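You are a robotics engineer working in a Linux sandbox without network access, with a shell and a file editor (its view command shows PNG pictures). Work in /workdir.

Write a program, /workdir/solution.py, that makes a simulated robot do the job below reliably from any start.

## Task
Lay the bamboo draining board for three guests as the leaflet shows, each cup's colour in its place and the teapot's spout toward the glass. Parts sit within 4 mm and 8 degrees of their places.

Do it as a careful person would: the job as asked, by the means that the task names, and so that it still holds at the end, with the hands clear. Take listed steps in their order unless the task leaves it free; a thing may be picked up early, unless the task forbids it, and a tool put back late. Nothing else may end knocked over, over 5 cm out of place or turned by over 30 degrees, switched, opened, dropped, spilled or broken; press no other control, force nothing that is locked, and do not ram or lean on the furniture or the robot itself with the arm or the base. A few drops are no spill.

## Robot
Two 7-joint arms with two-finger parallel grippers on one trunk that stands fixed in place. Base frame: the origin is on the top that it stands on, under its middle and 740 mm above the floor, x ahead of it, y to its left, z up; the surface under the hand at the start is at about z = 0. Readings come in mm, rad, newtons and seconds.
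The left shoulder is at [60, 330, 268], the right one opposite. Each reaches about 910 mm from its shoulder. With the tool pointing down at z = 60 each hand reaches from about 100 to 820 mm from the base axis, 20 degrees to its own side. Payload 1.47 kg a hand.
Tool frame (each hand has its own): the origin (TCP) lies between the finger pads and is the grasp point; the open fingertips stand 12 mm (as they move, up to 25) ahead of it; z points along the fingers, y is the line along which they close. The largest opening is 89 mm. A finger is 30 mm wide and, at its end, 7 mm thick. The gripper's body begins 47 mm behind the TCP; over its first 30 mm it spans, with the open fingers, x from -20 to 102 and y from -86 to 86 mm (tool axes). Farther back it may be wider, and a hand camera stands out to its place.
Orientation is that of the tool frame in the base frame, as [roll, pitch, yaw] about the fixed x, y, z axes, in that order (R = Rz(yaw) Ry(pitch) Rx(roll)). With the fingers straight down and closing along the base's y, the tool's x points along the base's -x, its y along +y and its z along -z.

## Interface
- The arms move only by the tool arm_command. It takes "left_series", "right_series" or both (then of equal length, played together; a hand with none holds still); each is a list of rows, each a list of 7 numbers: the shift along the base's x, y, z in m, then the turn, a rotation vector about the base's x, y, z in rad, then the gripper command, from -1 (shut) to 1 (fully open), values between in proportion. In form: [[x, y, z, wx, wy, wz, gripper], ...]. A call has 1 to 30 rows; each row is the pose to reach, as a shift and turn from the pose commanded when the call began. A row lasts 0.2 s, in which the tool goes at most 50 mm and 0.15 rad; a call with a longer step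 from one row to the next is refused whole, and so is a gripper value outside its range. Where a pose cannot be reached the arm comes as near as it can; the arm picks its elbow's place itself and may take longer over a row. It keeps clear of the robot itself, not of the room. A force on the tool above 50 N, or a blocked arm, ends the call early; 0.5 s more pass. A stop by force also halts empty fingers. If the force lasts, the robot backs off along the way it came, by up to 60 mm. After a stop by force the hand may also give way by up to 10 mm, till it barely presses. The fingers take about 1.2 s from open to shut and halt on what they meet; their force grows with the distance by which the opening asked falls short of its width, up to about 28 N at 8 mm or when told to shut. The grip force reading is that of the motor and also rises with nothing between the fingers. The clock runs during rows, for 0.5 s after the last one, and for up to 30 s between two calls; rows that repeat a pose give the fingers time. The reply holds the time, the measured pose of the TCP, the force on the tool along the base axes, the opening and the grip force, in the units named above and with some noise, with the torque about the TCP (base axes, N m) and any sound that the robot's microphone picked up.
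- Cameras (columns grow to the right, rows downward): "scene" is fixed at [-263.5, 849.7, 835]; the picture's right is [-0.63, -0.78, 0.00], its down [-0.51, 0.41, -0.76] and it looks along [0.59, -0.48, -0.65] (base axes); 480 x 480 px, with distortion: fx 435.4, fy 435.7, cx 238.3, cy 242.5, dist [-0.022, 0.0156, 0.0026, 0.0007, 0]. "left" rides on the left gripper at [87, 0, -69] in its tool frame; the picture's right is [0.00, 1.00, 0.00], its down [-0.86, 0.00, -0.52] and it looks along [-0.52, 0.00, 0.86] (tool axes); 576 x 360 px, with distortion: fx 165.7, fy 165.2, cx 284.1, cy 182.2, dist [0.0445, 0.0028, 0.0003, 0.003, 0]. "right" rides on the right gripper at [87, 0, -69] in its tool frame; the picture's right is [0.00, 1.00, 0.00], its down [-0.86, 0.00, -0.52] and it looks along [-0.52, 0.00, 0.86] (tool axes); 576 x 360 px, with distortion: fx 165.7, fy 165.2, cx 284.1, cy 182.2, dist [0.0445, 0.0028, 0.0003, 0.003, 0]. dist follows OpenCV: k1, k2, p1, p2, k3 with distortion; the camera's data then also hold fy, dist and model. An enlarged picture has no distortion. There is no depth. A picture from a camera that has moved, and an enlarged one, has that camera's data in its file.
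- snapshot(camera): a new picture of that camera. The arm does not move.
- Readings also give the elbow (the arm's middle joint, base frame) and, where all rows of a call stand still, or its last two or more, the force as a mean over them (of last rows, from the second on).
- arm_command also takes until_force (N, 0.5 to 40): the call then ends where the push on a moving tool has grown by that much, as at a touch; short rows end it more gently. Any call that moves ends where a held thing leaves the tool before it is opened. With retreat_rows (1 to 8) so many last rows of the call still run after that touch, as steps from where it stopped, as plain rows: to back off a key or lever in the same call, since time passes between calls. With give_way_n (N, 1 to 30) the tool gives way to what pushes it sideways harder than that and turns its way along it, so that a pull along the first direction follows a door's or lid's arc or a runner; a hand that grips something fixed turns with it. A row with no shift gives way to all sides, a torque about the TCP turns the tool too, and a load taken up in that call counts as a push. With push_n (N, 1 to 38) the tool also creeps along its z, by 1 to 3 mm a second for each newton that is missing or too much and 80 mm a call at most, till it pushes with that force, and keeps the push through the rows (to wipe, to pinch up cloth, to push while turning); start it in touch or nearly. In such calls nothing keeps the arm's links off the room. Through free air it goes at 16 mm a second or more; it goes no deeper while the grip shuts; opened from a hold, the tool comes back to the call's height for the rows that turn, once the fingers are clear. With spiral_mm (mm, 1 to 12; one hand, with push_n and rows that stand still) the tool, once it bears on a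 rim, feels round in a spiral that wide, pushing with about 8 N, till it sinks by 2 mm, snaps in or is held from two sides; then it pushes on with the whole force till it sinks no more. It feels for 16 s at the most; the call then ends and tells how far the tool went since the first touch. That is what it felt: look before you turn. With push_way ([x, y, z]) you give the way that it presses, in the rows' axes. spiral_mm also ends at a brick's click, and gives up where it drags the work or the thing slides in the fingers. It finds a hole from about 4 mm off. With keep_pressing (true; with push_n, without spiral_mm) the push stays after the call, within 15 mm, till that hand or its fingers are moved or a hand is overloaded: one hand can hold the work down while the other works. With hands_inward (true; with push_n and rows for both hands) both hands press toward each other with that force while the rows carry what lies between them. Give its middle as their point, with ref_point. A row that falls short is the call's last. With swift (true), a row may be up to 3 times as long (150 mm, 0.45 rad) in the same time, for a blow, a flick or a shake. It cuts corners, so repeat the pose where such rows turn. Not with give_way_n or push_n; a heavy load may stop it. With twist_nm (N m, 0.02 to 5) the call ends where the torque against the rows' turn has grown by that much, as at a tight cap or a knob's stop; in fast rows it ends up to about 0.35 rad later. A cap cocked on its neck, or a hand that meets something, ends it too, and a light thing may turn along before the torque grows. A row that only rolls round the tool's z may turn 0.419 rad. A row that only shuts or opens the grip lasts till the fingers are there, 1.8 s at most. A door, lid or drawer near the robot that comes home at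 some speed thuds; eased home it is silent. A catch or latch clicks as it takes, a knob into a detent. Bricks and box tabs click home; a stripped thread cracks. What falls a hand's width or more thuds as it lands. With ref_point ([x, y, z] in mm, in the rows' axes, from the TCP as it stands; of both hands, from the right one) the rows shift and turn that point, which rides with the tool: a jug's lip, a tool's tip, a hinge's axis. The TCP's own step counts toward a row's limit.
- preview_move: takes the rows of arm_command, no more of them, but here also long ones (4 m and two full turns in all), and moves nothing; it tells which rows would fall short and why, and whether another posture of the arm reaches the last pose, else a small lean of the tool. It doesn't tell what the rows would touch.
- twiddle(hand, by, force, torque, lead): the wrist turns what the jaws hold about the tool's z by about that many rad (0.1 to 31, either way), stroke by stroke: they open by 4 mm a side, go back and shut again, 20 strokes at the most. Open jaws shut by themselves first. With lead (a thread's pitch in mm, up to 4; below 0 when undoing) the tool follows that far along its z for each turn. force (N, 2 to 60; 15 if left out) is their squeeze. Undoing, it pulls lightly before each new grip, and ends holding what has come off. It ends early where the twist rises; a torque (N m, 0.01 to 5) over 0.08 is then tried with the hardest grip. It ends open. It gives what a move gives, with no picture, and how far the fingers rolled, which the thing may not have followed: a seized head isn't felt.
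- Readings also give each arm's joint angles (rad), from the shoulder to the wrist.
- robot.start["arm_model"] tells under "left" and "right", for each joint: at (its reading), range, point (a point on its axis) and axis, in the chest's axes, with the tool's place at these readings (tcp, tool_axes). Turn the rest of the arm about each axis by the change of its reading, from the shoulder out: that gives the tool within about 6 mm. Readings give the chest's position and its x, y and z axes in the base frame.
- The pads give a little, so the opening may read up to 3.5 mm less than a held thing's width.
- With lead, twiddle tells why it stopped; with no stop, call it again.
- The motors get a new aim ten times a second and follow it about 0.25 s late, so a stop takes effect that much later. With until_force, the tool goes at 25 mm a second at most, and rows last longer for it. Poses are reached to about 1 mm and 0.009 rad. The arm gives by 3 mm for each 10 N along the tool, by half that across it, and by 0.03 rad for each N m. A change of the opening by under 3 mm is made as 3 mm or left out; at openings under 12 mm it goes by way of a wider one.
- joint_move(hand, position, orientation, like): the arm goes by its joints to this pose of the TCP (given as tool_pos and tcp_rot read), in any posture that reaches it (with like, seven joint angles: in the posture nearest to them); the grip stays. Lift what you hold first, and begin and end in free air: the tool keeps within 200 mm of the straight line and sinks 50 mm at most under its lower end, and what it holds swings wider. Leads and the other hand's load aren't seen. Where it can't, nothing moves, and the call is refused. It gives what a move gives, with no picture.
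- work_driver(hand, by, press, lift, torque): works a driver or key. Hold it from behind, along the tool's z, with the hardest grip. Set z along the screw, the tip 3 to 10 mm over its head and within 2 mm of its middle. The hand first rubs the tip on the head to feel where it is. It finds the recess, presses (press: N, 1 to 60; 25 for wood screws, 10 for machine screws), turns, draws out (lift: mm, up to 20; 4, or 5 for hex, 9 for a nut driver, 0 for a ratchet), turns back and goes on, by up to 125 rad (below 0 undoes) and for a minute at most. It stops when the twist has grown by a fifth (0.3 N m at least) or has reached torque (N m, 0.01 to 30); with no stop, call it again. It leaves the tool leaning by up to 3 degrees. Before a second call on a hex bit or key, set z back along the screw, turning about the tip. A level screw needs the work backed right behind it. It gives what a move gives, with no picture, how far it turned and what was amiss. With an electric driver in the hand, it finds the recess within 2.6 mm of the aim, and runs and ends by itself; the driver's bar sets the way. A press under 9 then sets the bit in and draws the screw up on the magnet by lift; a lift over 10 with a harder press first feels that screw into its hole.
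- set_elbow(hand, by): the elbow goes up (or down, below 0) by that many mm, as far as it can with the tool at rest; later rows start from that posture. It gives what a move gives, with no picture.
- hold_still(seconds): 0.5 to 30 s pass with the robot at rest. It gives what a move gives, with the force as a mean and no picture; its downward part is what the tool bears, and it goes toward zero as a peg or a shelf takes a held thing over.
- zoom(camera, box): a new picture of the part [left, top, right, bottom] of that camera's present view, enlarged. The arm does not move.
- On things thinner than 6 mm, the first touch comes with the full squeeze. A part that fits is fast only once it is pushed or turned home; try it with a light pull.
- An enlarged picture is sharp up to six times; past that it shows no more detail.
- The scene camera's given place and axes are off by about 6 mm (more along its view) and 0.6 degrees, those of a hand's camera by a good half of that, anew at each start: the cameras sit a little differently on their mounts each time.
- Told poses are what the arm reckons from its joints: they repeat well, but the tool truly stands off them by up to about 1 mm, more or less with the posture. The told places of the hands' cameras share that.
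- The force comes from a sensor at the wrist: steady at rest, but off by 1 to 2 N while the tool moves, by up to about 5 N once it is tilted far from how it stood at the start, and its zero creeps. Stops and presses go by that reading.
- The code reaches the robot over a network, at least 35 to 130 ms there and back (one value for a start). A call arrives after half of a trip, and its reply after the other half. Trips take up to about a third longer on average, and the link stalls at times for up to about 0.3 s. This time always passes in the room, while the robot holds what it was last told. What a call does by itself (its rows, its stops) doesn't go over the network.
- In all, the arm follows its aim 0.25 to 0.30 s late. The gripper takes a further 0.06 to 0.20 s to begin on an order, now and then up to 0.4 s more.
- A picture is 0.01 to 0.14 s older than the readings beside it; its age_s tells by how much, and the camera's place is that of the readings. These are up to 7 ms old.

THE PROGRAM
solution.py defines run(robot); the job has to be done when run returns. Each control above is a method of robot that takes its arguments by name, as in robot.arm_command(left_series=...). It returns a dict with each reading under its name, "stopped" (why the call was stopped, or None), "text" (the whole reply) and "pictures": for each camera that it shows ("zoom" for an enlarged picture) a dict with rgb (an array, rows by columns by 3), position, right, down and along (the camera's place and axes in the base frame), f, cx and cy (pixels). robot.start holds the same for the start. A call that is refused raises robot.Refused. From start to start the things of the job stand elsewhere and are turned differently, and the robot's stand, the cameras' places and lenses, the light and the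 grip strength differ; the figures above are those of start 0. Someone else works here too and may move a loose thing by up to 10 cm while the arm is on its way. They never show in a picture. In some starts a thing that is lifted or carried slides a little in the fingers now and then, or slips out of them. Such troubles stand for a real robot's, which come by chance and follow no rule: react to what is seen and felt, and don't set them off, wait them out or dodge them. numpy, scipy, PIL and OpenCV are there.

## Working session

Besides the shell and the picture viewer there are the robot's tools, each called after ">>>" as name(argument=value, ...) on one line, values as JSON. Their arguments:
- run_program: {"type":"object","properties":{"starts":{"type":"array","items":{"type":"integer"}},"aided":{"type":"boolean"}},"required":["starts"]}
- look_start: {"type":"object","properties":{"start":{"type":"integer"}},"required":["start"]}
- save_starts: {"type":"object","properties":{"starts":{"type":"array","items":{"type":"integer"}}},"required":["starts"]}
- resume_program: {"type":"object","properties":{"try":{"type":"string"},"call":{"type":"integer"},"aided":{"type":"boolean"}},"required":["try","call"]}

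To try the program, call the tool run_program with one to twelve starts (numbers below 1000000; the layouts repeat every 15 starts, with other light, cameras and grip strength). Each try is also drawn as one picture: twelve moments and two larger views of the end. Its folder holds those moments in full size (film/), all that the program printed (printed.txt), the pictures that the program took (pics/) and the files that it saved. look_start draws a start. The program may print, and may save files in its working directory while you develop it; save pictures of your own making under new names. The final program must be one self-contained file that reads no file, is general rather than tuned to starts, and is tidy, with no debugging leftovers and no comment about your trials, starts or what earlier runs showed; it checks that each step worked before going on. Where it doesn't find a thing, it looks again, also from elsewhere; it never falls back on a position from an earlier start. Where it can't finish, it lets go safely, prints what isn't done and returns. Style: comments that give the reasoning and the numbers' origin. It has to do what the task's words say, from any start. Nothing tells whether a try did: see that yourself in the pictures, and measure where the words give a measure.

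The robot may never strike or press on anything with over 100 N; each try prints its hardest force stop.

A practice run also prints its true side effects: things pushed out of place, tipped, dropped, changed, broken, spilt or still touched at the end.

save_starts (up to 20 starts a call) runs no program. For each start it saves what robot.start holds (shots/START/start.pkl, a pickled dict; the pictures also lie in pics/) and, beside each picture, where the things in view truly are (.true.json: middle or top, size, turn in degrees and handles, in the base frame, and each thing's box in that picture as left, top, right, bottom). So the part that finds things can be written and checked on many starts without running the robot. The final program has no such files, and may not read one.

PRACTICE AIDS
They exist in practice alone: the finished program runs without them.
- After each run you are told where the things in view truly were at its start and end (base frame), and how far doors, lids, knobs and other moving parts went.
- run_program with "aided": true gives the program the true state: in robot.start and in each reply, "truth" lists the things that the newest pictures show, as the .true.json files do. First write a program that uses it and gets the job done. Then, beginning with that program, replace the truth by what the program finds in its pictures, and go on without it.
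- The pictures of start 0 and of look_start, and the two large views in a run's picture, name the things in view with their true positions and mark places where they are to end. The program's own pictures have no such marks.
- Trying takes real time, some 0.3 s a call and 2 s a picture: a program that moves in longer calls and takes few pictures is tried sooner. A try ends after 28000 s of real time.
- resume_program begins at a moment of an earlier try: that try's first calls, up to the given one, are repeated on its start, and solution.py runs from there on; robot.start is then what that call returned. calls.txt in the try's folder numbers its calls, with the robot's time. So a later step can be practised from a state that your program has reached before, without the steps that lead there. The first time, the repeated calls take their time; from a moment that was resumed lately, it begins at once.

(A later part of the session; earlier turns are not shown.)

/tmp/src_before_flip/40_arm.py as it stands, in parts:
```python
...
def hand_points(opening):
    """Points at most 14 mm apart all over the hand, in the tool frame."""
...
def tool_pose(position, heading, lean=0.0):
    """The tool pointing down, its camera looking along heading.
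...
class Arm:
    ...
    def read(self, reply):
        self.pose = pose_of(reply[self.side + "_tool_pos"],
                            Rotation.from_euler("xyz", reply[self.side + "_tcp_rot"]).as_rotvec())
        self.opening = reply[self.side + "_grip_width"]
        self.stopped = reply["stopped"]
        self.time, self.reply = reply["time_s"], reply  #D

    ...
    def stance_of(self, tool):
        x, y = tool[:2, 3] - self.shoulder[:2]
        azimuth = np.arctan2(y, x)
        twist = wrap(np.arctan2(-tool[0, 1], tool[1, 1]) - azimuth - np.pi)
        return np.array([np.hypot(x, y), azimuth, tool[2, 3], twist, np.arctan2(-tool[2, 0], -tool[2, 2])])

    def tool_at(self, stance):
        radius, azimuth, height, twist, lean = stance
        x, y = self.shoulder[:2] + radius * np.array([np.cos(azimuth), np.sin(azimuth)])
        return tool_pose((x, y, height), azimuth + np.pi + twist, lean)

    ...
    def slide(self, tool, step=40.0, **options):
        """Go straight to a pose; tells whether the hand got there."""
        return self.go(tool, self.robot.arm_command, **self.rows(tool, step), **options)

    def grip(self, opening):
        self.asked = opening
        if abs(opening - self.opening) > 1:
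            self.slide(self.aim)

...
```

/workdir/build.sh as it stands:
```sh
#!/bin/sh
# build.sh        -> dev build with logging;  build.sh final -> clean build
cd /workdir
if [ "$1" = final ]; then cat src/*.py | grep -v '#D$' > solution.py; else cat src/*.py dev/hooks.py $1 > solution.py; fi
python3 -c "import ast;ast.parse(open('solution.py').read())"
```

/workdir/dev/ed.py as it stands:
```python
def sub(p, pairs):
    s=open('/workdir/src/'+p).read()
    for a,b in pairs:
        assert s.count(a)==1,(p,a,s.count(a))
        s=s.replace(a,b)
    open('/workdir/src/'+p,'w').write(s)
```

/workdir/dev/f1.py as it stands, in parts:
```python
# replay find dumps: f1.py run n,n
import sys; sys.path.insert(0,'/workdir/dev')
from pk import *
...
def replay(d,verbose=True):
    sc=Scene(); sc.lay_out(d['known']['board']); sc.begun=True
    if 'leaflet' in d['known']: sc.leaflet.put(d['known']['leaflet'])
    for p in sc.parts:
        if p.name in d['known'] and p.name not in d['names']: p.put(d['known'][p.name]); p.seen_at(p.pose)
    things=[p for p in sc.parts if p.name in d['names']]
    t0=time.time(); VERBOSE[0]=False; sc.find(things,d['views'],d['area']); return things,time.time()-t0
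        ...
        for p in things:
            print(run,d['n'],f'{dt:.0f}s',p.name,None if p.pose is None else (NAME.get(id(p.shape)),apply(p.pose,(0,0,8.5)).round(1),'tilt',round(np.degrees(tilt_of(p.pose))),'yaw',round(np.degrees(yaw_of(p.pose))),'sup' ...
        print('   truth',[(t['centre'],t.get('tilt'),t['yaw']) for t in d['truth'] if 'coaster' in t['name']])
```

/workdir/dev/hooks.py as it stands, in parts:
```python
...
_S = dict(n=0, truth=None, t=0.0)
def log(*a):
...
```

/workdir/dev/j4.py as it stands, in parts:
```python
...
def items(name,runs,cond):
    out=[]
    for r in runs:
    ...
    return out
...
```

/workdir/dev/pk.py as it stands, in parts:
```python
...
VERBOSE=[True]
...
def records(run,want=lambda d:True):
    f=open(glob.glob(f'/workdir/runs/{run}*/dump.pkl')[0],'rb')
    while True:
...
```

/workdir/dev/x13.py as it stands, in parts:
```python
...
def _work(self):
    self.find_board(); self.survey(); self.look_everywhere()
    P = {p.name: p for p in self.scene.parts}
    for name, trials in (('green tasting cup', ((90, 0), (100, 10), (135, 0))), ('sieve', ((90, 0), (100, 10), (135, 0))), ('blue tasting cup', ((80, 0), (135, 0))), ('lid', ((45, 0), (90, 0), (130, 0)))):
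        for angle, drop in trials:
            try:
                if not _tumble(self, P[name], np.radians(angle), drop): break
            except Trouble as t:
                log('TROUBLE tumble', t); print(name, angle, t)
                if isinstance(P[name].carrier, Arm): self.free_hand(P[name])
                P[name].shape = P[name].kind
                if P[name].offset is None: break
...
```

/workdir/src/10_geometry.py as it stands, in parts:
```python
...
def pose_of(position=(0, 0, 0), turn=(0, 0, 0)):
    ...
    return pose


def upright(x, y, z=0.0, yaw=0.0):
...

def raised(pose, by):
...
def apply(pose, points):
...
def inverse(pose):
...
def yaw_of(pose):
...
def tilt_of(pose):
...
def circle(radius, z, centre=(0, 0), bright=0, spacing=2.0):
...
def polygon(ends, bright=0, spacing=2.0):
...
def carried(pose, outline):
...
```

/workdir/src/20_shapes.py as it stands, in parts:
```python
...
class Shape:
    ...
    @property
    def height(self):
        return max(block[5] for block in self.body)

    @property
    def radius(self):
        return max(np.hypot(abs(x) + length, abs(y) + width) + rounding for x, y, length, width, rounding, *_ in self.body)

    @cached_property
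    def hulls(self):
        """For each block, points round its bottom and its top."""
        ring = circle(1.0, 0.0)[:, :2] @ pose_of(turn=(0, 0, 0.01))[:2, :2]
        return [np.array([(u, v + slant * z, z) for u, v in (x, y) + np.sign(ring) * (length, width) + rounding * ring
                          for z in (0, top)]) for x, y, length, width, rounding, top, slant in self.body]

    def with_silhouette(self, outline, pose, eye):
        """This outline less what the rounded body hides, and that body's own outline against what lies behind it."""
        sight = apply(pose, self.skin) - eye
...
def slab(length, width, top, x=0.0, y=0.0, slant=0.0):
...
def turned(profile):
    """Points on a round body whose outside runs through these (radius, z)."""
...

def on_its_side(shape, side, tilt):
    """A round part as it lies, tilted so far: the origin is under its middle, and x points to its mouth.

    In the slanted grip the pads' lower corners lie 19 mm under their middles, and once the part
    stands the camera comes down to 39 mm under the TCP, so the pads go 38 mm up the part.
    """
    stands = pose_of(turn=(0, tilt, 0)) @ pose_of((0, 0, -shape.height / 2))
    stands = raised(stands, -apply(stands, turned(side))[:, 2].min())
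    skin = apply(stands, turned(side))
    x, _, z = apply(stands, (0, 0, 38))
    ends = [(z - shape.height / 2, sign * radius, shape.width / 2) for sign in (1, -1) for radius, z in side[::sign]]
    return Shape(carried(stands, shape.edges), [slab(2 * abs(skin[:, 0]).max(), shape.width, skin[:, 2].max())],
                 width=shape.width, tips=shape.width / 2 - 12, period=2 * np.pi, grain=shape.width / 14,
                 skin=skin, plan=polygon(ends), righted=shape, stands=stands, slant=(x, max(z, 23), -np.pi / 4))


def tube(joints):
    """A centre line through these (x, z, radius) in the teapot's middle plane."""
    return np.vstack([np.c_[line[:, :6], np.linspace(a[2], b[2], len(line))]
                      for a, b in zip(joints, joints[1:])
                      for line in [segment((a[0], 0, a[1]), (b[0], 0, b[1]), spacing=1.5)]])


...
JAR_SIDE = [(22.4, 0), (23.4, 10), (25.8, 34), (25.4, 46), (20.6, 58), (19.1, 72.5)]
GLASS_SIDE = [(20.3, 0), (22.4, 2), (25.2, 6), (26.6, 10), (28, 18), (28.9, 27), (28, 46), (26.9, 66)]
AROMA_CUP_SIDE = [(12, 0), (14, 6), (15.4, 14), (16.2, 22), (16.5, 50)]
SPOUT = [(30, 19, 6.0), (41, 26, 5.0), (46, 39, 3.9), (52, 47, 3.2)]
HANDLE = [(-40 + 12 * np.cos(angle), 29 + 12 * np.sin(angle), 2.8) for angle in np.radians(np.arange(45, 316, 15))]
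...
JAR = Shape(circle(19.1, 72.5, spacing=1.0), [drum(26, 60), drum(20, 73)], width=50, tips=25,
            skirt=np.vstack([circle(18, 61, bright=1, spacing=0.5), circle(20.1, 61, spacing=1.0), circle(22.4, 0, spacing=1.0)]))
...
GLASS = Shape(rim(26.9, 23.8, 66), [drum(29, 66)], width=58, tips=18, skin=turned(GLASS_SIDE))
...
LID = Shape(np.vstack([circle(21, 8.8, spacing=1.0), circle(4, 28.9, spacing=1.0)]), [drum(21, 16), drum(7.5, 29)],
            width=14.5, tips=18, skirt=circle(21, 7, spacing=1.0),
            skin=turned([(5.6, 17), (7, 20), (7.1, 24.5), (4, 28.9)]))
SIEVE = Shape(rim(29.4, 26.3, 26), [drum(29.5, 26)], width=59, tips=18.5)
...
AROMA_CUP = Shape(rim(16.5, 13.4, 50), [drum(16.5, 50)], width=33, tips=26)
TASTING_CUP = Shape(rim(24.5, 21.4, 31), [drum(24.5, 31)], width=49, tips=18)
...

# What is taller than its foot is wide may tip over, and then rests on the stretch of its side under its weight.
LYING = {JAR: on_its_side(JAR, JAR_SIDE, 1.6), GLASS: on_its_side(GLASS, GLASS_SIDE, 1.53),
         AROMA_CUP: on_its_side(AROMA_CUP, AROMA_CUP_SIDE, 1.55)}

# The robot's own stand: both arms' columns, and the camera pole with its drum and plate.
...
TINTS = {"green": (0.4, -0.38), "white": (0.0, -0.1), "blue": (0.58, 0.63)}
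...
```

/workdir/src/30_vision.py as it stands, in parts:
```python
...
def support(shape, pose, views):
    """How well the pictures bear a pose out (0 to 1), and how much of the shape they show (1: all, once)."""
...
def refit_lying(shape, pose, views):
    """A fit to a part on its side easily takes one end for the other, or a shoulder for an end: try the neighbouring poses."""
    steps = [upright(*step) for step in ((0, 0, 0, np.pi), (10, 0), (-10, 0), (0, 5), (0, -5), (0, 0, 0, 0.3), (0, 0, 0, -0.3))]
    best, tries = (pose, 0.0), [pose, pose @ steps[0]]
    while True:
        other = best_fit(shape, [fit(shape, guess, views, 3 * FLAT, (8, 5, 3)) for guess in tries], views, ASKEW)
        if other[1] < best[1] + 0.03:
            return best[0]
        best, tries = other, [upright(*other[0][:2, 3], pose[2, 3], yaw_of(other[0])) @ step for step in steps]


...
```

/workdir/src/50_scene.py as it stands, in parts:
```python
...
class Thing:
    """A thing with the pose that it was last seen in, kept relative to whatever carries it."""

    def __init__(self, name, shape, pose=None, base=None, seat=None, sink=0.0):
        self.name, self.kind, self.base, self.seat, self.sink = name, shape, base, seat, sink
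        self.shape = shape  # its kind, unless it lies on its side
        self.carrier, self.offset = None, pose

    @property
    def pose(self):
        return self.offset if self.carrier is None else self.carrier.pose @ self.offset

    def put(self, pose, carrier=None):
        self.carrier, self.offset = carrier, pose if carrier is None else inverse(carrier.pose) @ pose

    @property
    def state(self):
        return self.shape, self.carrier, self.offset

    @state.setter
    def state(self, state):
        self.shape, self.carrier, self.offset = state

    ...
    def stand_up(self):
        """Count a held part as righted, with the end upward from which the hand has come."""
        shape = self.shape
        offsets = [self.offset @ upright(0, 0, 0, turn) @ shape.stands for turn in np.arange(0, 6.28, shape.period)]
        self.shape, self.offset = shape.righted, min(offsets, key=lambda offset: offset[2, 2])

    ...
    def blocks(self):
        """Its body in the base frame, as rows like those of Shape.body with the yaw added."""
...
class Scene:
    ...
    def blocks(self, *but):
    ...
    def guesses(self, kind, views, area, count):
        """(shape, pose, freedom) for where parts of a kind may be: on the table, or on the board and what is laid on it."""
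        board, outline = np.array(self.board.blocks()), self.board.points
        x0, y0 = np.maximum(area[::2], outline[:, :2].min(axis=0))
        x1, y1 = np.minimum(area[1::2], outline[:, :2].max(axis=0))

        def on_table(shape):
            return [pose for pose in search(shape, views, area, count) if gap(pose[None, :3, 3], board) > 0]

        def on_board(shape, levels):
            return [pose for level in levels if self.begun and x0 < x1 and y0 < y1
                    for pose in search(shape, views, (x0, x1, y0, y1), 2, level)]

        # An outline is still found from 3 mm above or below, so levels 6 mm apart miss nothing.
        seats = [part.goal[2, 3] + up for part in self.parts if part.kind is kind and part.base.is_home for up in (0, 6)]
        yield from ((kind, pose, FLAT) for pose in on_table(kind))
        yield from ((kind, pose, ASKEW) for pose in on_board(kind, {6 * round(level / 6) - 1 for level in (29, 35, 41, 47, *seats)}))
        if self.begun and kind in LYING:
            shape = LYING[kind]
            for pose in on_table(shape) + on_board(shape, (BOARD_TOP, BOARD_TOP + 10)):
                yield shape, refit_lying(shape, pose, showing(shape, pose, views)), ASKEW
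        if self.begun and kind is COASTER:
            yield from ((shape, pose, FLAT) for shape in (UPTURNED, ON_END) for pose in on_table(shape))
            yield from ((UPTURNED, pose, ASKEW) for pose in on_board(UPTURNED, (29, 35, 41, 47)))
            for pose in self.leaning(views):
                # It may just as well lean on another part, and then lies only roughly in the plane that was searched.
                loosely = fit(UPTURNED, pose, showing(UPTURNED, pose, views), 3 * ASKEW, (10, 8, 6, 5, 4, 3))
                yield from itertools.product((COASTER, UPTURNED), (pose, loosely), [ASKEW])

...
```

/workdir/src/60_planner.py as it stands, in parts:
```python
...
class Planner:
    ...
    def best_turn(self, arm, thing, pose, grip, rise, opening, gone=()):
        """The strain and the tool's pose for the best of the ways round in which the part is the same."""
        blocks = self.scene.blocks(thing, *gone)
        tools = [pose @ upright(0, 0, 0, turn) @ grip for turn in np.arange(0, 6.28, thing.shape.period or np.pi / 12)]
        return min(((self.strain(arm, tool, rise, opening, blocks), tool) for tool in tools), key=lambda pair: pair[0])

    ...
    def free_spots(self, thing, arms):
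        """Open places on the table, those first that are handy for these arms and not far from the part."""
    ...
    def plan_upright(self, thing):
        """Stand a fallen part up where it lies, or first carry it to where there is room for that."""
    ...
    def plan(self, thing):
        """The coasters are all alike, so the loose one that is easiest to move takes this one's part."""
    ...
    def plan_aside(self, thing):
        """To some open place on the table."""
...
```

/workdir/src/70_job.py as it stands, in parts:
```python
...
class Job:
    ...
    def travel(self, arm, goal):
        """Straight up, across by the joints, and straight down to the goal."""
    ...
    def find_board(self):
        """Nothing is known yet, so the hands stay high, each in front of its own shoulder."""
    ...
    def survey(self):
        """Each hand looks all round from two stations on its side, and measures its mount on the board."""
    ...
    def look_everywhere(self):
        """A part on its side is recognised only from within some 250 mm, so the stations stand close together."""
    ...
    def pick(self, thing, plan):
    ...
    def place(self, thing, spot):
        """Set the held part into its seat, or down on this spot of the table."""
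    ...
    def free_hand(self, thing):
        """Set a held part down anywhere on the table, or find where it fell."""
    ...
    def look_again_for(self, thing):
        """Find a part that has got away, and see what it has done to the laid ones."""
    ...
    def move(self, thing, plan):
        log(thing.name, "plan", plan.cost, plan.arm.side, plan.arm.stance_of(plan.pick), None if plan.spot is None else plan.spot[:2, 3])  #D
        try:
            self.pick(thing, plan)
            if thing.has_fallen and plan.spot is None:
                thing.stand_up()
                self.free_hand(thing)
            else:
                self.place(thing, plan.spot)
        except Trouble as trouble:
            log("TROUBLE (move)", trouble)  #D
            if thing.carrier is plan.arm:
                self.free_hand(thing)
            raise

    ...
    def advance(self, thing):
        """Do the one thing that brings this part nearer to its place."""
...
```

```bash
cd /workdir; python3 - <<'E'
import sys; sys.path.insert(0,'dev')
from ed import sub
s=open('src/20_shapes.py').read()
a=s.index('def on_its_side('); b=s.index('def tube(joints)')
s=s[:a]+'''def fallen(shape, side, tilt):
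    """A round part as it lies, tilted so far: the origin is under its middle, and x points to its mouth.

    In the slanted grip the pads' lower corners lie 19 mm under their middles, and once the part
    stands the camera comes down to 39 mm under the TCP, so the pads go 38 mm up the part.
    """
    stands = pose_of(turn=(0, tilt, 0)) @ pose_of((0, 0, -shape.height / 2))
    stands = raised(stands, -apply(stands, turned(side))[:, 2].min())
    skin, width = apply(stands, turned(side)), 2 * max(side)[0]
    widest = skin[cv2.convexHull(skin[:, :2].astype(np.float32), returnPoints=False)[:, 0]]
    level = widest[:, 2].mean()
    edges, righted = carried(stands, shape.edges), shape
    x, _, z = apply(stands, (0, 0, min(38, shape.height)))
    if tilt > 2:
        # Bottom up, it shows its foot.  One turn of the hand takes it just past where it would fall back.
        edges, righted = carried(stands, circle(*side[0], spacing=0.4)), fallen(shape, side, tilt - 1.48)
        stands = stands @ inverse(righted.stands)
    return Shape(edges, [slab(2 * abs(skin[:, 0]).max(), width, skin[:, 2].max())],
                 width=width, tips=max(level - 12, 4), period=2 * np.pi * (tilt < np.pi), grain=min(width / 14, level / 4 + 1),
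                 skin=skin, plan=polygon([(*point, level) for point in cv2.approxPolyDP(widest[:, :2].astype(np.float32), 0.3, True)[:, 0]]),
                 righted=righted, stands=stands, slant=(x, max(z, 23), -np.pi / 4))


'''+s[b:]
open('src/20_shapes.py','w').write(s)
sub('20_shapes.py',[
("""SPOUT = [""","""TASTING_CUP_SIDE = [(11.3, 0), (19, 12), (22.3, 20), (24.5, 31)]
SIEVE_SIDE = [(15, 0), (29.5, 16), (29.5, 26)]
SPOUT = ["""),
("""# What is taller than its foot is wide may tip over, and then rests on the stretch of its side under its weight.
LYING = {JAR: on_its_side(JAR, JAR_SIDE, 1.6), GLASS: on_its_side(GLASS, GLASS_SIDE, 1.53),
         AROMA_CUP: on_its_side(AROMA_CUP, AROMA_CUP_SIDE, 1.55)}
""","""# A round part that tips over rests on the stretch of its side under its weight; a bowl may land on its rim as well.
LYING = {kind: [fallen(kind, side, tilt) for tilt in tilts] for kind, side, tilts in (
    (JAR, JAR_SIDE, [1.6]), (GLASS, GLASS_SIDE, [1.53]), (AROMA_CUP, AROMA_CUP_SIDE, [1.55]),
    (TASTING_CUP, TASTING_CUP_SIDE, [1.0, np.pi]), (SIEVE, SIEVE_SIDE, [0.84, np.pi]))}
"""),
("""    @cached_property
    def hulls(self):""","""    @property
    def turns(self):
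        \"\"\"The turns that leave it the same; of a round one, every 15 degrees.\"\"\"
        return [upright(0, 0, 0, turn) for turn in np.arange(0, 6.28, self.period or np.pi / 12)]

    @cached_property
    def hulls(self):"""),
])
sub('50_scene.py',[
("""[self.offset @ upright(0, 0, 0, turn) @ shape.stands for turn in np.arange(0, 6.28, shape.period)]""","""[self.offset @ turn @ shape.stands for turn in shape.turns]"""),
("""        if self.begun and kind in LYING:
            shape = LYING[kind]
""","""        for shape in LYING.get(kind, []) if self.begun else []:
"""),
])
sub('60_planner.py',[
("""[pose @ upright(0, 0, 0, turn) @ grip for turn in np.arange(0, 6.28, thing.shape.period or np.pi / 12)]""","""[pose @ turn @ grip for turn in thing.shape.turns]"""),
])
sub('70_job.py',[
("""                self.free_hand(thing)
            else:
                self.place(thing, plan.spot)""","""                self.free_hand(thing)
                if thing.has_fallen and thing.kind in LYING:
                    # Let go on its rim, a bowl rolls on to its side or its foot.
                    self.look_again_for(thing)
            else:
                self.place(thing, plan.spot)"""),
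])
E
./build.sh; cat > dev/u5.py <<'E'
import sys; sys.path.insert(0,'/workdir/dev')
from f1 import *
for k,L in LYING.items():
    for s in L: print(round(k.height),'w',s.width,'tips',round(s.tips,1),'grain',round(s.grain,1),'h',round(s.height,1),'slant',np.round(s.slant,1),'plan',len(s.plan),round(s.plan[0,2],1),'edges',len(s.edges),len(k.edges))
for a in sys.argv[1:]:
    run,ns=a.split(':'); ns=[int(n) for n in ns.split(',')]
    for d in records(run,lambda d:d['n'] in ns and d['kind']=='find'):
        VERBOSE[0]=True
        things,dt=replay(d)
        for p in things:
            L=LYING.get(p.kind,[])
            print(run,d['n'],len(d['views']),f'{dt:.0f}s',p.name,None if p.pose is None else ('up' if p.shape is p.kind else L.index(p.shape),p.pose[:3,3].round(1),'tilt',round(np.degrees(tilt_of(p.pose))),'yaw',round(np.degrees(yaw_of(p.pose))),'sup',np.round(support(p.shape,p.pose,d['views']),2)),
              'truth',[(t['centre'],t.get('tilt')) for t in d['truth'] if p.name in t['name']])
E
grep -n " find " runs/028_start20*/log.txt runs/019*/log.txt | cut -c1-170 | grep -v "leaf jar', .*pot rest" | head -50
```

```text
runs/028_start204/log.txt:44: 242.5    find 6 [('green tasting cup', [481.0, -342.0, 0.0])]
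runs/028_start204/log.txt:48: 250.3    find 8 [('blue tasting cup', [453.0, -391.0, 0.0])]
runs/028_start204/log.txt:100: 396.3    find 29 [('sieve', [175.0, 734.0, 0.0])]
runs/028_start204/log.txt:118: 466.2    find 35 [('blue tasting cup', None)]
runs/028_start204/log.txt:127: 506.6    find 36 [('blue tasting cup', None)]
runs/028_start208/log.txt:55: 225.5    find 10 [('green tasting cup', None)]
runs/028_start208/log.txt:63: 254.8    find 11 [('green tasting cup', [501.0, -479.0, 0.0])]
runs/019_start104/log.txt:53: 181.4    find 15 [('leaf jar', [450.0, -233.0, -2.0])]
runs/019_start104/log.txt:60: 216.0    find 18 [('green aroma cup', [326.0, -261.0, -4.0])]
runs/019_start104/log.txt:85: 271.3    find 28 [('green aroma cup', [376.0, -339.0, -0.0])]
runs/019_start104/log.txt:304: 691.5    find 143 [("blue cups' coaster", [120.0, 435.0, 0.0])]
runs/019_start115/log.txt:51: 168.2    find 13 [('leaf jar', [388.0, -420.0, -2.0])]
runs/019_start115/log.txt:77: 242.7    find 24 [('green aroma cup', [393.0, 374.0, -0.0])]
runs/019_start115/log.txt:104: 346.1    find 27 [('leaf jar', None), ('sieve', [364.0, -471.0, 0.0])]
runs/019_start115/log.txt:112: 377.3    find 28 [('leaf jar', None)]
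runs/019_start115/log.txt:120: 419.6    find 29 [('leaf jar', [389.0, -420.0, -1.0])]
runs/019_start115/log.txt:298: 801.0    find 114 [('sieve', [370.0, -109.0, 80.0])]
runs/019_start115/log.txt:366: 937.8    find 143 [("green cups' coaster", [499.0, 299.0, -0.0])]
runs/019_start98/log.txt:51: 188.6    find 12 [('leaf jar', [334.0, 436.0, -1.0])]
runs/019_start98/log.txt:76: 259.2    find 23 [('green aroma cup', [481.0, 403.0, 0.0])]
runs/019_start98/log.txt:85: 288.4    find 28 [('leaf jar', None)]
runs/019_start98/log.txt:93: 313.8    find 29 [('leaf jar', [334.0, 435.0, -1.0])]
runs/019_start98/log.txt:104: 349.6    find 35 [('leaf jar', None)]
runs/019_start98/log.txt:112: 378.6    find 36 [('leaf jar', [334.0, 437.0, -1.0])]
runs/019_start98/log.txt:123: 415.3    find 42 [('leaf jar', None)]
runs/019_start98/log.txt:131: 441.3    find 43 [('leaf jar', [333.0, 438.0, -1.0])]
runs/019_start98/log.txt:142: 477.1    find 49 [('leaf jar', None)]
runs/019_start98/log.txt:150: 504.2    find 50 [('leaf jar', [333.0, 437.0, -1.0])]
runs/019_start98/log.txt:174: 627.4    find 53 [('leaf jar', None), ('glass', [529.0, -399.0, 0.0]), ('teapot', None)]
runs/019_start98/log.txt:182: 676.0    find 54 [('leaf jar', None), ('teapot', None)]
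runs/019_start98/log.txt:191: 720.2    find 55 [('leaf jar', None), ('teapot', None)]
runs/019_start98/log.txt:200: 771.8    find 56 [('leaf jar', None), ('teapot', None)]
runs/019_start98/log.txt:209: 809.8    find 57 [('leaf jar', [334.0, 435.0, -1.0]), ('teapot', [505.0, 512.0, 0.0])]
runs/019_start98/log.txt:217: 846.0    find 62 [('leaf jar', None)]
runs/019_start98/log.txt:225: 872.4    find 63 [('leaf jar', [333.0, 437.0, -1.0])]
runs/019_start98/log.txt:235: 893.8    find 68 [('leaf jar', None)]
runs/019_start98/log.txt:243: 919.0    find 69 [('leaf jar', [333.0, 438.0, -1.0])]
runs/019_start98/log.txt:254: 953.0    find 75 [('leaf jar', None)]
runs/019_start98/log.txt:262: 979.2    find 76 [('leaf jar', [333.0, 437.0, -1.0])]
runs/019_start98/log.txt:273:1004.9    find 82 [('leaf jar', None)]
runs/019_start98/log.txt:281:1030.0    find 83 [('leaf jar', [334.0, 436.0, -1.0])]
runs/019_start98/log.txt:305:1139.3    find 86 [('leaf jar', None), ('glass', [529.0, -399.0, -0.0]), ('teapot', None)]
runs/019_start98/log.txt:313:1187.9    find 87 [('leaf jar', None), ('teapot', None)]
runs/019_start98/log.txt:322:1233.4    find 88 [('leaf jar', None), ('teapot', None)]
runs/019_start98/log.txt:331:1289.6    find 89 [('leaf jar', None), ('teapot', None)]
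runs/019_start98/log.txt:340:1327.4    find 90 [('leaf jar', [334.0, 437.0, -1.0]), ('teapot', [505.0, 512.0, 0.0])]
runs/019_start98/log.txt:349:1369.7    find 96 [('leaf jar', None)]
runs/019_start98/log.txt:357:1393.8    find 97 [('leaf jar', [333.0, 438.0, -1.0])]
runs/019_start98/log.txt:368:1424.1    find 103 [('leaf jar', None)]
runs/019_start98/log.txt:376:1450.4    find 104 [('leaf jar', [334.0, 436.0, -1.0])]
```

```bash
cd /workdir; time python3 dev/u5.py 027_start199:374,389,390,391 028_start204:6,8,15,29,35,36 028_start208:11 019_start104:15,18,28 019_start115:13,24,29 019_start98:12,23,29
```

```text
73 w 51.6 tips 11.9 grain 3.7 h 51.6 slant [ 1.5 25.7 -0.8] plan 112 23.9 edges 120 120
66 w 57.8 tips 13.8 grain 4.1 h 57.8 slant [ 5.  29.3 -0.8] plan 108 25.8 edges 211 211
50 w 33.0 tips 4 grain 2.4 h 33.2 slant [13.  23.  -0.8] plan 77 14.0 edges 125 125
31 w 49.0 tips 4.4 grain 3.5 h 46.9 slant [13.  26.3 -0.8] plan 62 16.4 edges 191 191
31 w 49.0 tips 4 grain 1.0 h 31.0 slant [ 0.  23.  -0.8] plan 76 0.0 edges 177 191
26 w 59.0 tips 9.5 grain 4.2 h 50.6 slant [ 9.7 28.6 -0.8] plan 70 21.5 edges 233 233
26 w 59.0 tips 4 grain 2.3 h 26.0 slant [ 0.  23.  -0.8] plan 92 5.0 edges 235 233
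027_start199 374 36 31s white tasting cup (1, array([ 3.387e+02, -3.074e+02, -1.000e-01]), 'tilt', 1, 'yaw', -180, 'sup', array([0.59, 6.17])) truth [([340.0, -307.0, 16.0], 180)]
027_start199 389 36 40s white tasting cup (1, array([ 339.4, -307.7,    1.3]), 'tilt', 1, 'yaw', 180, 'sup', array([0.73, 6.11])) truth [([340.0, -307.0, 16.0], 180)]
027_start199 390 36 34s white tasting cup (1, array([ 339.1, -308.1,    0.4]), 'tilt', 1, 'yaw', 0, 'sup', array([0.71, 6.1 ])) truth [([340.0, -307.0, 16.0], 180)]
027_start199 391 36 25s white tasting cup (1, array([ 338.8, -307. ,    0.6]), 'tilt', 3, 'yaw', 0, 'sup', array([0.83, 5.7 ])) truth [([340.0, -307.0, 16.0], 180)]
028_start204 6 36 19s green tasting cup ('up', array([ 481.5, -342. ,    0. ]), 'tilt', 0, 'yaw', 0, 'sup', array([0.99, 6.89])) truth [([482.0, -342.0, 16.0], 0)]
028_start204 8 1 3s blue tasting cup ('up', array([ 450.6, -389.6,    0. ]), 'tilt', 0, 'yaw', 0, 'sup', array([0.53, 0.62])) truth [([376.0, -370.0, 18.0], 57)]
028_start204 15 36 24s green tasting cup (0, array([394.2, 544.7,   0.7]), 'tilt', 1, 'yaw', 161, 'sup', array([0.83, 6.58])) truth [([396.0, 546.0, 18.0], 57)]
028_start204 29 4 6s sieve ('up', array([174.8, 734.1,   0. ]), 'tilt', 0, 'yaw', 0, 'sup', array([0.98, 1.23])) truth [([176.0, 736.0, 13.0], 0)]
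028_start204 35 4 7s blue tasting cup None truth [([376.0, -370.0, 18.0], 57)]
028_start204 36 36 22s blue tasting cup (0, array([ 375.6, -369.1,    0.6]), 'tilt', 0, 'yaw', 60, 'sup', array([0.84, 6.23])) truth [([376.0, -370.0, 18.0], 57)]
028_start208 11 36 19s green tasting cup ('up', array([ 501.1, -478.5,    0. ]), 'tilt', 0, 'yaw', 0, 'sup', array([0.99, 6.28])) truth [([501.0, -478.0, 16.0], 0)]
019_start104 15 36 20s leaf jar (0, array([ 449.8, -232.7,   -1.5]), 'tilt', 1, 'yaw', -167, 'sup', array([0.69, 6.03])) truth [([449.0, -232.0, 24.0], 90)]
019_start104 18 4 2s green aroma cup None truth [([330.0, -261.0, 16.0], 89)]
019_start104 28 36 8s green aroma cup (0, array([ 377.2, -339.5,   -0.5]), 'tilt', 3, 'yaw', 52, 'sup', array([0.83, 7.27])) truth [([376.0, -338.0, 16.0], 89)]
019_start115 13 36 17s leaf jar (0, array([ 388.4, -419.8,   -1.3]), 'tilt', 2, 'yaw', 155, 'sup', array([0.68, 5.95])) truth [([388.0, -421.0, 24.0], 90)]
019_start115 24 36 11s green aroma cup (0, array([393.4, 372.9,  -0. ]), 'tilt', 7, 'yaw', -170, 'sup', array([0.82, 6.51])) truth [([394.0, 374.0, 16.0], 89)]
019_start115 29 36 10s leaf jar (0, array([ 388.3, -420.2,   -1.2]), 'tilt', 2, 'yaw', 154, 'sup', array([0.68, 6.03])) truth [([388.0, -421.0, 24.0], 90)]
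019_start98 12 36 18s leaf jar (0, array([333.1, 438.1,  -1.1]), 'tilt', 3, 'yaw', -162, 'sup', array([0.67, 6.1 ])) truth [([334.0, 437.0, 24.0], 90)]
019_start98 23 36 10s green aroma cup (0, array([4.806e+02, 4.041e+02, 2.000e-01]), 'tilt', 3, 'yaw', -166, 'sup', array([0.74, 6.03])) truth [([481.0, 403.0, 16.0], 89)]
019_start98 29 36 17s leaf jar (0, array([333.1, 436.8,  -0.9]), 'tilt', 0, 'yaw', -162, 'sup', array([0.68, 5.98])) truth [([334.0, 437.0, 24.0], 90)]
real	5m53.371s
user	10m22.631s
sys	0m2.781s
```

```bash
cd /workdir; python3 - <<'E'
import sys; sys.path.insert(0,'dev')
from ed import sub
s=open('src/20_shapes.py').read()
a=s.index('def fallen('); b=s.index('def tube(joints)')
s=s[:a]+'''def fallen(shape, side, tilt):
    """A round part as it lies, tilted so far: the origin is under its middle, and x points to its top.

    In the slanted grip the pads' lower corners lie 19 mm under their middles, and once the part
    stands the camera comes down to 39 mm under the TCP, so the pads go up to 38 mm up the part.
    """
    stands = pose_of(turn=(0, tilt, 0)) @ pose_of((0, 0, -shape.height / 2))
    stands = raised(stands, -apply(stands, turned(side))[:, 2].min())
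    skin, width = apply(stands, turned(side)), 2 * max(side)[0]
    widest = skin[cv2.convexHull(skin[:, :2].astype(np.float32), returnPoints=False)[:, 0]]
    widest[:, 2] = level = widest[:, 2].mean()
    edges, righted = carried(stands, shape.edges), shape
    x, _, z = apply(stands, (0, 0, min(38, shape.height)))
    if tilt > 2:
        # Bottom up, it shows its foot.  A turn of 80 degrees takes it past where it would fall back.
        edges, righted = carried(stands, circle(*side[0], spacing=0.4)), fallen(shape, side, tilt - 1.4)
        x, stands = 0.0, stands @ inverse(righted.stands)
    return Shape(edges, [slab(2 * abs(skin[:, 0]).max(), width, skin[:, 2].max())], width=width,
                 tips=max(level - 12, 4), period=2 * np.pi * (tilt < np.pi), grain=width / 14, skin=skin,
                 plan=polygon(list(widest)), righted=righted, stands=stands, slant=(x, max(z, 23), -np.pi / 4))


'''+s[b:]
open('src/20_shapes.py','w').write(s)
sub('20_shapes.py',[
("""SPOUT = [""","""LID_SIDE = [(14.5, 0), (21, 7), (21, 8.8), (7.1, 24.5), (4, 28.9)]
SPOUT = ["""),
("""(SIEVE, SIEVE_SIDE, [0.84, np.pi]))}""","""(SIEVE, SIEVE_SIDE, [0.84, np.pi]), (LID, LID_SIDE, [2.27]))}"""),
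])
E
./build.sh; time python3 dev/u5.py 027_start199:374,389 028_start204:15,36,48 028_start208:34 019_start104:15,28 019_start98:12,23
```

```text
73 w 51.6 tips 11.9 grain 3.7 h 51.6 slant [ 1.5 25.7 -0.8] plan 136 23.9 edges 120 120
66 w 57.8 tips 13.8 grain 4.1 h 57.8 slant [ 5.  29.3 -0.8] plan 139 25.8 edges 211 211
50 w 33.0 tips 4 grain 2.4 h 33.2 slant [13.  23.  -0.8] plan 95 14.0 edges 125 125
31 w 49.0 tips 4.4 grain 3.5 h 46.9 slant [13.  26.3 -0.8] plan 85 16.4 edges 191 191
31 w 49.0 tips 4 grain 3.5 h 31.0 slant [ 0.  23.  -0.8] plan 76 0.0 edges 177 191
26 w 59.0 tips 9.5 grain 4.2 h 50.6 slant [ 9.7 28.6 -0.8] plan 97 21.5 edges 233 233
26 w 59.0 tips 4 grain 4.2 h 26.0 slant [ 0.  23.  -0.8] plan 94 5.0 edges 235 233
29 w 42 tips 4 grain 3.0 h 33.3 slant [ 0.  23.  -0.8] plan 68 14.0 edges 227 156
027_start199 374 36 27s white tasting cup (1, array([ 3.387e+02, -3.074e+02, -1.000e-01]), 'tilt', 1, 'yaw', -180, 'sup', array([0.59, 6.17])) truth [([340.0, -307.0, 16.0], 180)]
027_start199 389 36 39s white tasting cup (1, array([ 339.4, -307.7,    1.3]), 'tilt', 1, 'yaw', 180, 'sup', array([0.73, 6.11])) truth [([340.0, -307.0, 16.0], 180)]
028_start204 15 36 29s green tasting cup None truth [([396.0, 546.0, 18.0], 57)]
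028_start204 36 36 17s blue tasting cup (0, array([ 375.6, -369.1,    0.6]), 'tilt', 0, 'yaw', 60, 'sup', array([0.84, 6.23])) truth [([376.0, -370.0, 18.0], 57)]
028_start204 48 36 13s lid (0, array([3.492e+02, 7.190e+02, 1.000e-01]), 'tilt', 2, 'yaw', 138, 'sup', array([0.74, 6.59])) truth [([351.0, 720.0, 13.0], 130)]
028_start208 34 36 13s lid (0, array([460.5, 389.6,   0.7]), 'tilt', 3, 'yaw', 2, 'sup', array([0.68, 7.12])) truth [([460.0, 389.0, 13.0], 130)]
019_start104 15 36 20s leaf jar (0, array([ 449.8, -232.6,   -1.5]), 'tilt', 1, 'yaw', -167, 'sup', array([0.69, 6.01])) truth [([449.0, -232.0, 24.0], 90)]
019_start104 28 36 7s green aroma cup (0, array([ 375.4, -338.1,   -0.4]), 'tilt', 6, 'yaw', 52, 'sup', array([0.83, 7.22])) truth [([376.0, -338.0, 16.0], 89)]
019_start98 12 36 19s leaf jar (0, array([333. , 438.3,  -1.1]), 'tilt', 3, 'yaw', -162, 'sup', array([0.67, 6.1 ])) truth [([334.0, 437.0, 24.0], 90)]
019_start98 23 36 11s green aroma cup (0, array([4.807e+02, 4.036e+02, 2.000e-01]), 'tilt', 2, 'yaw', -166, 'sup', array([0.74, 6.  ])) truth [([481.0, 403.0, 16.0], 89)]
real	3m23.928s
user	6m4.371s
sys	0m1.497s
```

```bash
cd /workdir; python3 - <<'E'
import sys; sys.path.insert(0,'dev')
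from ed import sub
sub('30_vision.py',[
("""    best, tries = (pose, 0.0), [pose, pose @ steps[0]]
""","""    # From above, a bowl looks much the same whichever way it lies.
    best, tries = (pose, 0.0), [pose @ upright(0, 0, 0, turn) for turn in np.arange(0, shape.period + 0.1, np.pi / 4)[:8]]
"""),
])
E
./build.sh; time python3 dev/u5.py 028_start204:15,36,48 019_start98:12 | tail -4
cat > dev/x14.py <<'E'

# dev only: throw bowls and the lid over, then let the program right them
import dataclasses as _dc
_rng = np.random.default_rng(int(_tm.time() * 1000) % 2**31)
def _tumble(job, thing, lean):
    kind = thing.kind; width = 42 if kind is LID else kind.width
    fake = _dc.replace(kind, slant=(0, 23, -np.pi / 4), width=width)
    for _ in range(3):
        thing.shape = fake
        plan = job.planner.plan_upright(thing)
        if plan.arm is None or plan.spot is not None:
            thing.shape = kind
            p = job.planner.plan_aside(thing)
            if plan.spot is not None: p.spot = plan.spot
            job.move(thing, p); continue
        break
    arm = plan.arm
    job.pick(thing, plan); blocks = job.scene.blocks(thing); options = []
    for spot in job.planner.free_spots(thing, [arm]):
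        for twist in (0, .5, -.5, 1, -1):
            radius, azimuth, *_ = arm.stance_of(tool_pose(spot[:3, 3], 0))
            tool = arm.tool_at((radius, azimuth, 0, twist, lean))
            tool = raised(tool, max(40, 8 - apply(tool, hand_points(round(width + 10)))[:, 2].min()))
            options.append((job.planner.strain(arm, tool, 50, width + 10, blocks) + abs(twist), tool, spot))
    strain, tool, spot = min(options, key=lambda o: o[0])
    job.travel(arm, raised(tool, 50)); arm.slide(tool, 8, until_force=4)
    log('DROP', thing.name, 'angle', 45 + np.degrees(lean), 'z', tool[2, 3], 'strain', strain, 'opening', arm.opening, bool(arm.stopped))
    arm.grip(width + 10); arm.slide(raised(arm.aim, 50), 12)
    thing.put(spot); job.look_again_for(thing)
    _report(thing, 'thrown')
def _report(thing, what):
    T = [t for t in _S['truth'] if thing.name in t['name']]
    found = None if thing.pose is None else ('up' if not thing.has_fallen else LYING[thing.kind].index(thing.shape))
    log('LANDED', what, thing.name, T and (T[0]['centre'], T[0].get('tilt')), 'found', found); print(what, thing.name, 'tilt', T and T[0].get('tilt'), 'found', found)
def _right(job, thing):
    for _ in range(6):
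        if thing.offset is not None and not thing.has_fallen: return
        try: job.advance(thing)
        except Trouble as t: log('TROUBLE', t); print(t)
        if thing.offset is not None and not isinstance(thing.carrier, Arm): _report(thing, ' then')
def _work(self):
    self.find_board(); self.survey(); self.look_everywhere()
    P = {p.name: p for p in self.scene.parts}
    for name in (_rng.choice(list(TINTS)) + ' tasting cup', 'sieve', 'lid'):
        try: _tumble(self, P[name], 1.8 if name != 'lid' else 1.2)
        except Trouble as t:
            log('TROUBLE tumble', t); print(name, t)
            if isinstance(P[name].carrier, Arm): self.free_hand(P[name])
            if P[name].shape not in LYING[P[name].kind]: P[name].shape = P[name].kind
        _right(self, P[name])
Job.work = _work
E
./build.sh dev/x14.py
```

```text
028_start204 15 36 30s green tasting cup (0, array([394.2, 544.8,   0.7]), 'tilt', 1, 'yaw', 161, 'sup', array([0.83, 6.58])) truth [([396.0, 546.0, 18.0], 57)]
028_start204 36 36 23s blue tasting cup (0, array([ 375.6, -369.1,    0.6]), 'tilt', 0, 'yaw', 60, 'sup', array([0.84, 6.23])) truth [([376.0, -370.0, 18.0], 57)]
028_start204 48 36 19s lid (0, array([3.492e+02, 7.190e+02, 1.000e-01]), 'tilt', 2, 'yaw', 138, 'sup', array([0.74, 6.59])) truth [([351.0, 720.0, 13.0], 130)]
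019_start98 12 36 20s leaf jar (0, array([333. , 438.3,  -1.1]), 'tilt', 3, 'yaw', -162, 'sup', array([0.67, 6.1 ])) truth [([334.0, 437.0, 24.0], 90)]
real	1m35.835s
user	2m53.886s
sys	0m0.934s
```

>>> run_program(starts=[204,208,210,217], aided=true)

```text
start 204: the program ran to its end; ended at 286 s after 263 calls; force stops 1, the hardest at 50 N; side effects: none; picture: runs/029_start204/film.png
truly, at the start (base frame, mm): bamboo draining board middle [320.0, 160.0, 18.0], turned -90.0 degrees; green tasting cup middle [162.0, -116.0, 16.0], turned -67.0 degrees; oblong coaster middle [262.0, 580.0, 9.0], turned -89.0 degrees; white aroma cup middle [268.0, -59.0, 25.0], turned -18.0 degrees; white tasting cup middle [378.0, -132.0, 16.0], turned 13.0 degrees; oblong coaster middle [354.0, 463.0, 9.0], turned -100.0 degrees; blue aroma cup middle [231.0, -251.0, 25.0], turned -144.0 degrees; blue tasting cup middle [367.0, -374.0, 16.0], turned 110.0 degrees; stone pot rest middle [253.0, 398.0, 9.0], turned -180.0 degrees; small clay teapot middle [506.0, 581.0, 25.0], turned -87.0 degrees; small clay lid middle [524.0, 409.0, 15.0], turned 95.0 degrees; glass sharing cup middle [530.0, -144.0, 33.0], turned -176.0 degrees; steel leaf sieve middle [283.0, -155.0, 13.0], turned 87.0 degrees; black leaf jar middle [491.0, 116.0, 37.0], turned 99.0 degrees; leaflet middle [644.0, 160.0, 133.0], turned -90.0 degrees
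truly, at the end (base frame, mm): bamboo draining board middle [320.0, 160.0, 18.0], turned -90.0 degrees; green aroma cup middle [105.0, -13.0, 25.0], turned 22.0 degrees; green tasting cup middle [162.0, -116.0, 16.0], turned -67.0 degrees; oblong coaster middle [262.0, 580.0, 9.0], turned -89.0 degrees; white aroma cup middle [268.0, -59.0, 25.0], turned -18.0 degrees; white tasting cup middle [378.0, -132.0, 16.0], turned 13.0 degrees; oblong coaster middle [354.0, 463.0, 9.0], turned -100.0 degrees; blue aroma cup middle [231.0, -251.0, 25.0], turned -144.0 degrees; blue tasting cup middle [367.0, -374.0, 16.0], turned 110.0 degrees; stone pot rest middle [253.0, 398.0, 9.0], turned -180.0 degrees; small clay teapot middle [506.0, 581.0, 25.0], turned -87.0 degrees; small clay lid middle [514.0, 490.0, 15.0], turned 111.0 degrees; glass sharing cup middle [530.0, -144.0, 33.0], turned -176.0 degrees; steel leaf sieve middle [380.0, 589.0, 13.0], turned -92.0 degrees; black leaf jar middle [491.0, 116.0, 37.0], turned 99.0 degrees
green tasting cup the left arm stopped on its way
sieve the left arm finds no way
thrown lid tilt 0 found up
Not done: leaf jar, pot rest, glass, teapot, sieve, lid, green cups' coaster, white cups' coaster, blue cups' coaster, green aroma cup, white aroma cup, blue aroma cup, green tasting cup, white tasting cup, blue tasting cup

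start 208: the program ran to its end; ended at 1172 s after 1206 calls; force stops 0; side effects: none; picture: runs/029_start208/film.png
truly, at the start (base frame, mm): bamboo draining board middle [294.0, 96.0, 18.0], turned -83.0 degrees; oblong coaster middle [186.0, 392.0, 9.0], turned -41.0 degrees; green aroma cup middle [495.0, -50.0, 25.0], turned 140.0 degrees; green tasting cup middle [300.0, -470.0, 16.0], turned 31.0 degrees; oblong coaster middle [483.0, 161.0, 9.0], turned -97.0 degrees; white aroma cup middle [318.0, -258.0, 25.0], turned 8.0 degrees; white tasting cup middle [443.0, -168.0, 16.0], turned -112.0 degrees; oblong coaster middle [522.0, 343.0, 9.0], turned 108.0 degrees; blue aroma cup middle [236.0, -200.0, 25.0], turned -38.0 degrees; blue tasting cup middle [603.0, -211.0, 16.0], turned 51.0 degrees; stone pot rest middle [333.0, 399.0, 9.0], turned -165.0 degrees; small clay teapot middle [364.0, 515.0, 25.0], turned -112.0 degrees; small clay lid middle [480.0, 522.0, 15.0], turned 19.0 degrees; glass sharing cup middle [274.0, -367.0, 33.0], turned -139.0 degrees; steel leaf sieve middle [511.0, -342.0, 13.0], turned 142.0 degrees; black leaf jar middle [51.0, -92.0, 37.0], turned 152.0 degrees
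truly, at the end (base frame, mm): bamboo draining board middle [294.0, 96.0, 18.0], turned -83.0 degrees; oblong coaster middle [186.0, 392.0, 9.0], turned -41.0 degrees; green aroma cup middle [495.0, -50.0, 25.0], turned 140.0 degrees; green tasting cup middle [300.0, -470.0, 16.0], turned 31.0 degrees; oblong coaster middle [483.0, 161.0, 9.0], turned -97.0 degrees; white aroma cup middle [315.0, -256.0, 25.0], turned 20.0 degrees; white tasting cup middle [233.0, -164.0, 18.0], turned -152.0 degrees; oblong coaster middle [522.0, 343.0, 9.0], turned 108.0 degrees; blue aroma cup middle [216.0, -199.0, 25.0], turned -3.0 degrees; blue tasting cup middle [603.0, -211.0, 16.0], turned 51.0 degrees; stone pot rest middle [333.0, 399.0, 9.0], turned -165.0 degrees; small clay teapot middle [364.0, 515.0, 25.0], turned -112.0 degrees; small clay lid middle [489.0, 477.0, 15.0], turned 145.0 degrees; glass sharing cup middle [274.0, -367.0, 33.0], turned -139.0 degrees; steel leaf sieve middle [304.0, 599.0, 13.0], turned -171.0 degrees; black leaf jar middle [51.0, -92.0, 37.0], turned 152.0 degrees
thrown white tasting cup tilt 57 found None
 then white tasting cup tilt 57 found up
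thrown sieve tilt 0 found up
thrown lid tilt 130 found 0
things have moved round the lid
 then lid tilt 130 found 0
 then lid tilt 130 found 0
 then lid tilt 130 found 0
 then lid tilt 130 found 0
 then lid tilt 130 found 0
 then lid tilt 0 found up
Not done: leaf jar, pot rest, glass, teapot, sieve, lid, green cups' coaster, white cups' coaster, blue cups' coaster, green aroma cup, white aroma cup, blue aroma cup, green tasting cup, white tasting cup, blue tasting cup

start 210: the program ran to its end; ended at 533 s after 503 calls; force stops 0; side effects: none; picture: runs/029_start210/film.png
truly, at the start (base frame, mm): bamboo draining board middle [291.0, 266.0, 18.0], turned -81.0 degrees; oblong coaster middle [264.0, 531.0, 9.0], turned 92.0 degrees; green aroma cup middle [479.0, 147.0, 25.0], turned 91.0 degrees; green tasting cup middle [451.0, 22.0, 16.0], turned -96.0 degrees; oblong coaster middle [349.0, 535.0, 9.0], turned -91.0 degrees; white aroma cup middle [308.0, -218.0, 25.0], turned 62.0 degrees; white tasting cup middle [526.0, -183.0, 16.0], turned 118.0 degrees; oblong coaster middle [456.0, 538.0, 9.0], turned -142.0 degrees; blue aroma cup middle [373.0, -5.0, 25.0], turned -133.0 degrees; blue tasting cup middle [554.0, -80.0, 16.0], turned -118.0 degrees; stone pot rest middle [326.0, 665.0, 9.0], turned 91.0 degrees; small clay teapot middle [429.0, 771.0, 25.0], turned -140.0 degrees; small clay lid middle [559.0, 573.0, 15.0], turned -71.0 degrees; glass sharing cup middle [398.0, -118.0, 33.0], turned 122.0 degrees; steel leaf sieve middle [129.0, -67.0, 13.0], turned -58.0 degrees; black leaf jar middle [535.0, 39.0, 37.0], turned -3.0 degrees
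truly, at the end (base frame, mm): bamboo draining board middle [291.0, 266.0, 18.0], turned -81.0 degrees; oblong coaster middle [264.0, 531.0, 9.0], turned 92.0 degrees; green aroma cup middle [479.0, 147.0, 25.0], turned 91.0 degrees; green tasting cup middle [451.0, 22.0, 16.0], turned -96.0 degrees; oblong coaster middle [349.0, 535.0, 9.0], turned -91.0 degrees; white aroma cup middle [301.0, -204.0, 25.0], turned 37.0 degrees; white tasting cup middle [526.0, -183.0, 16.0], turned 118.0 degrees; oblong coaster middle [456.0, 538.0, 9.0], turned -142.0 degrees; blue aroma cup middle [373.0, -5.0, 25.0], turned -133.0 degrees; blue tasting cup middle [229.0, -52.0, 16.0], turned 43.0 degrees; stone pot rest middle [326.0, 665.0, 9.0], turned 91.0 degrees; small clay teapot middle [429.0, 771.0, 25.0], turned -140.0 degrees; small clay lid middle [470.0, 427.0, 15.0], turned -71.0 degrees; glass sharing cup middle [398.0, -118.0, 33.0], turned 122.0 degrees; steel leaf sieve middle [199.0, 697.0, 13.0], turned 155.0 degrees; black leaf jar middle [549.0, 38.0, 37.0], turned 9.0 degrees
thrown blue tasting cup tilt 57 found 0
 then blue tasting cup tilt 57 found 0
 then blue tasting cup tilt 60 found 0
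 then blue tasting cup tilt 0 found up
thrown sieve tilt 48 found 0
 then sieve tilt 0 found up
lid no room there for the left hand
Not done: leaf jar, pot rest, glass, teapot, sieve, lid, green cups' coaster, white cups' coaster, blue cups' coaster, green aroma cup, white aroma cup, blue aroma cup, green tasting cup, white tasting cup, blue tasting cup

start 217: the program ran to its end; ended at 1291 s after 1382 calls; force stops 0; side effects: none; picture: runs/029_start217/film.png
truly, at the start (base frame, mm): bamboo draining board middle [316.0, 276.0, 18.0], turned -90.0 degrees; oblong coaster middle [191.0, 553.0, 9.0], turned -152.0 degrees; green aroma cup middle [216.0, 55.0, 25.0], turned -41.0 degrees; green tasting cup middle [124.0, 81.0, 16.0], turned -159.0 degrees; oblong coaster middle [320.0, 543.0, 9.0], turned -86.0 degrees; white aroma cup middle [482.0, 59.0, 25.0], turned -45.0 degrees; white tasting cup middle [337.0, -109.0, 16.0], turned 42.0 degrees; oblong coaster middle [676.0, 559.0, 9.0], turned 90.0 degrees; blue aroma cup middle [463.0, -14.0, 25.0], turned -111.0 degrees; blue tasting cup middle [519.0, -147.0, 16.0], turned -67.0 degrees; stone pot rest middle [491.0, 425.0, 9.0], turned -79.0 degrees; small clay teapot middle [454.0, 649.0, 25.0], turned -113.0 degrees; small clay lid middle [120.0, 655.0, 15.0], turned -146.0 degrees; glass sharing cup middle [280.0, -273.0, 33.0], turned -43.0 degrees; steel leaf sieve middle [408.0, -215.0, 13.0], turned -22.0 degrees; black leaf jar middle [352.0, 1.0, 37.0], turned 119.0 degrees
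truly, at the end (base frame, mm): bamboo draining board middle [316.0, 276.0, 18.0], turned -90.0 degrees; oblong coaster middle [191.0, 553.0, 9.0], turned -152.0 degrees; green aroma cup middle [216.0, 55.0, 25.0], turned -41.0 degrees; green tasting cup middle [124.0, 81.0, 16.0], turned -159.0 degrees; oblong coaster middle [320.0, 543.0, 9.0], turned -86.0 degrees; white aroma cup middle [482.0, 59.0, 25.0], turned -45.0 degrees; white tasting cup middle [337.0, -109.0, 16.0], turned 42.0 degrees; oblong coaster middle [676.0, 559.0, 9.0], turned 90.0 degrees; blue aroma cup middle [463.0, -14.0, 25.0], turned -111.0 degrees; blue tasting cup middle [437.0, -241.0, 16.0], turned -142.0 degrees; stone pot rest middle [491.0, 425.0, 9.0], turned -79.0 degrees; small clay teapot middle [454.0, 649.0, 25.0], turned -113.0 degrees; small clay lid middle [262.0, 740.0, 15.0], turned -109.0 degrees; glass sharing cup middle [280.0, -273.0, 33.0], turned -43.0 degrees; steel leaf sieve middle [355.0, -158.0, 13.0], turned -42.0 degrees; black leaf jar middle [352.0, 1.0, 37.0], turned 119.0 degrees
thrown blue tasting cup tilt 0 found up
sieve the sieve is not where it was
 then sieve tilt 0 found up
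thrown lid tilt 0 found up
Not done: leaf jar, pot rest, glass, teapot, sieve, lid, green cups' coaster, white cups' coaster, blue cups' coaster, green aroma cup, white aroma cup, blue aroma cup, green tasting cup, white tasting cup, blue tasting cup
```

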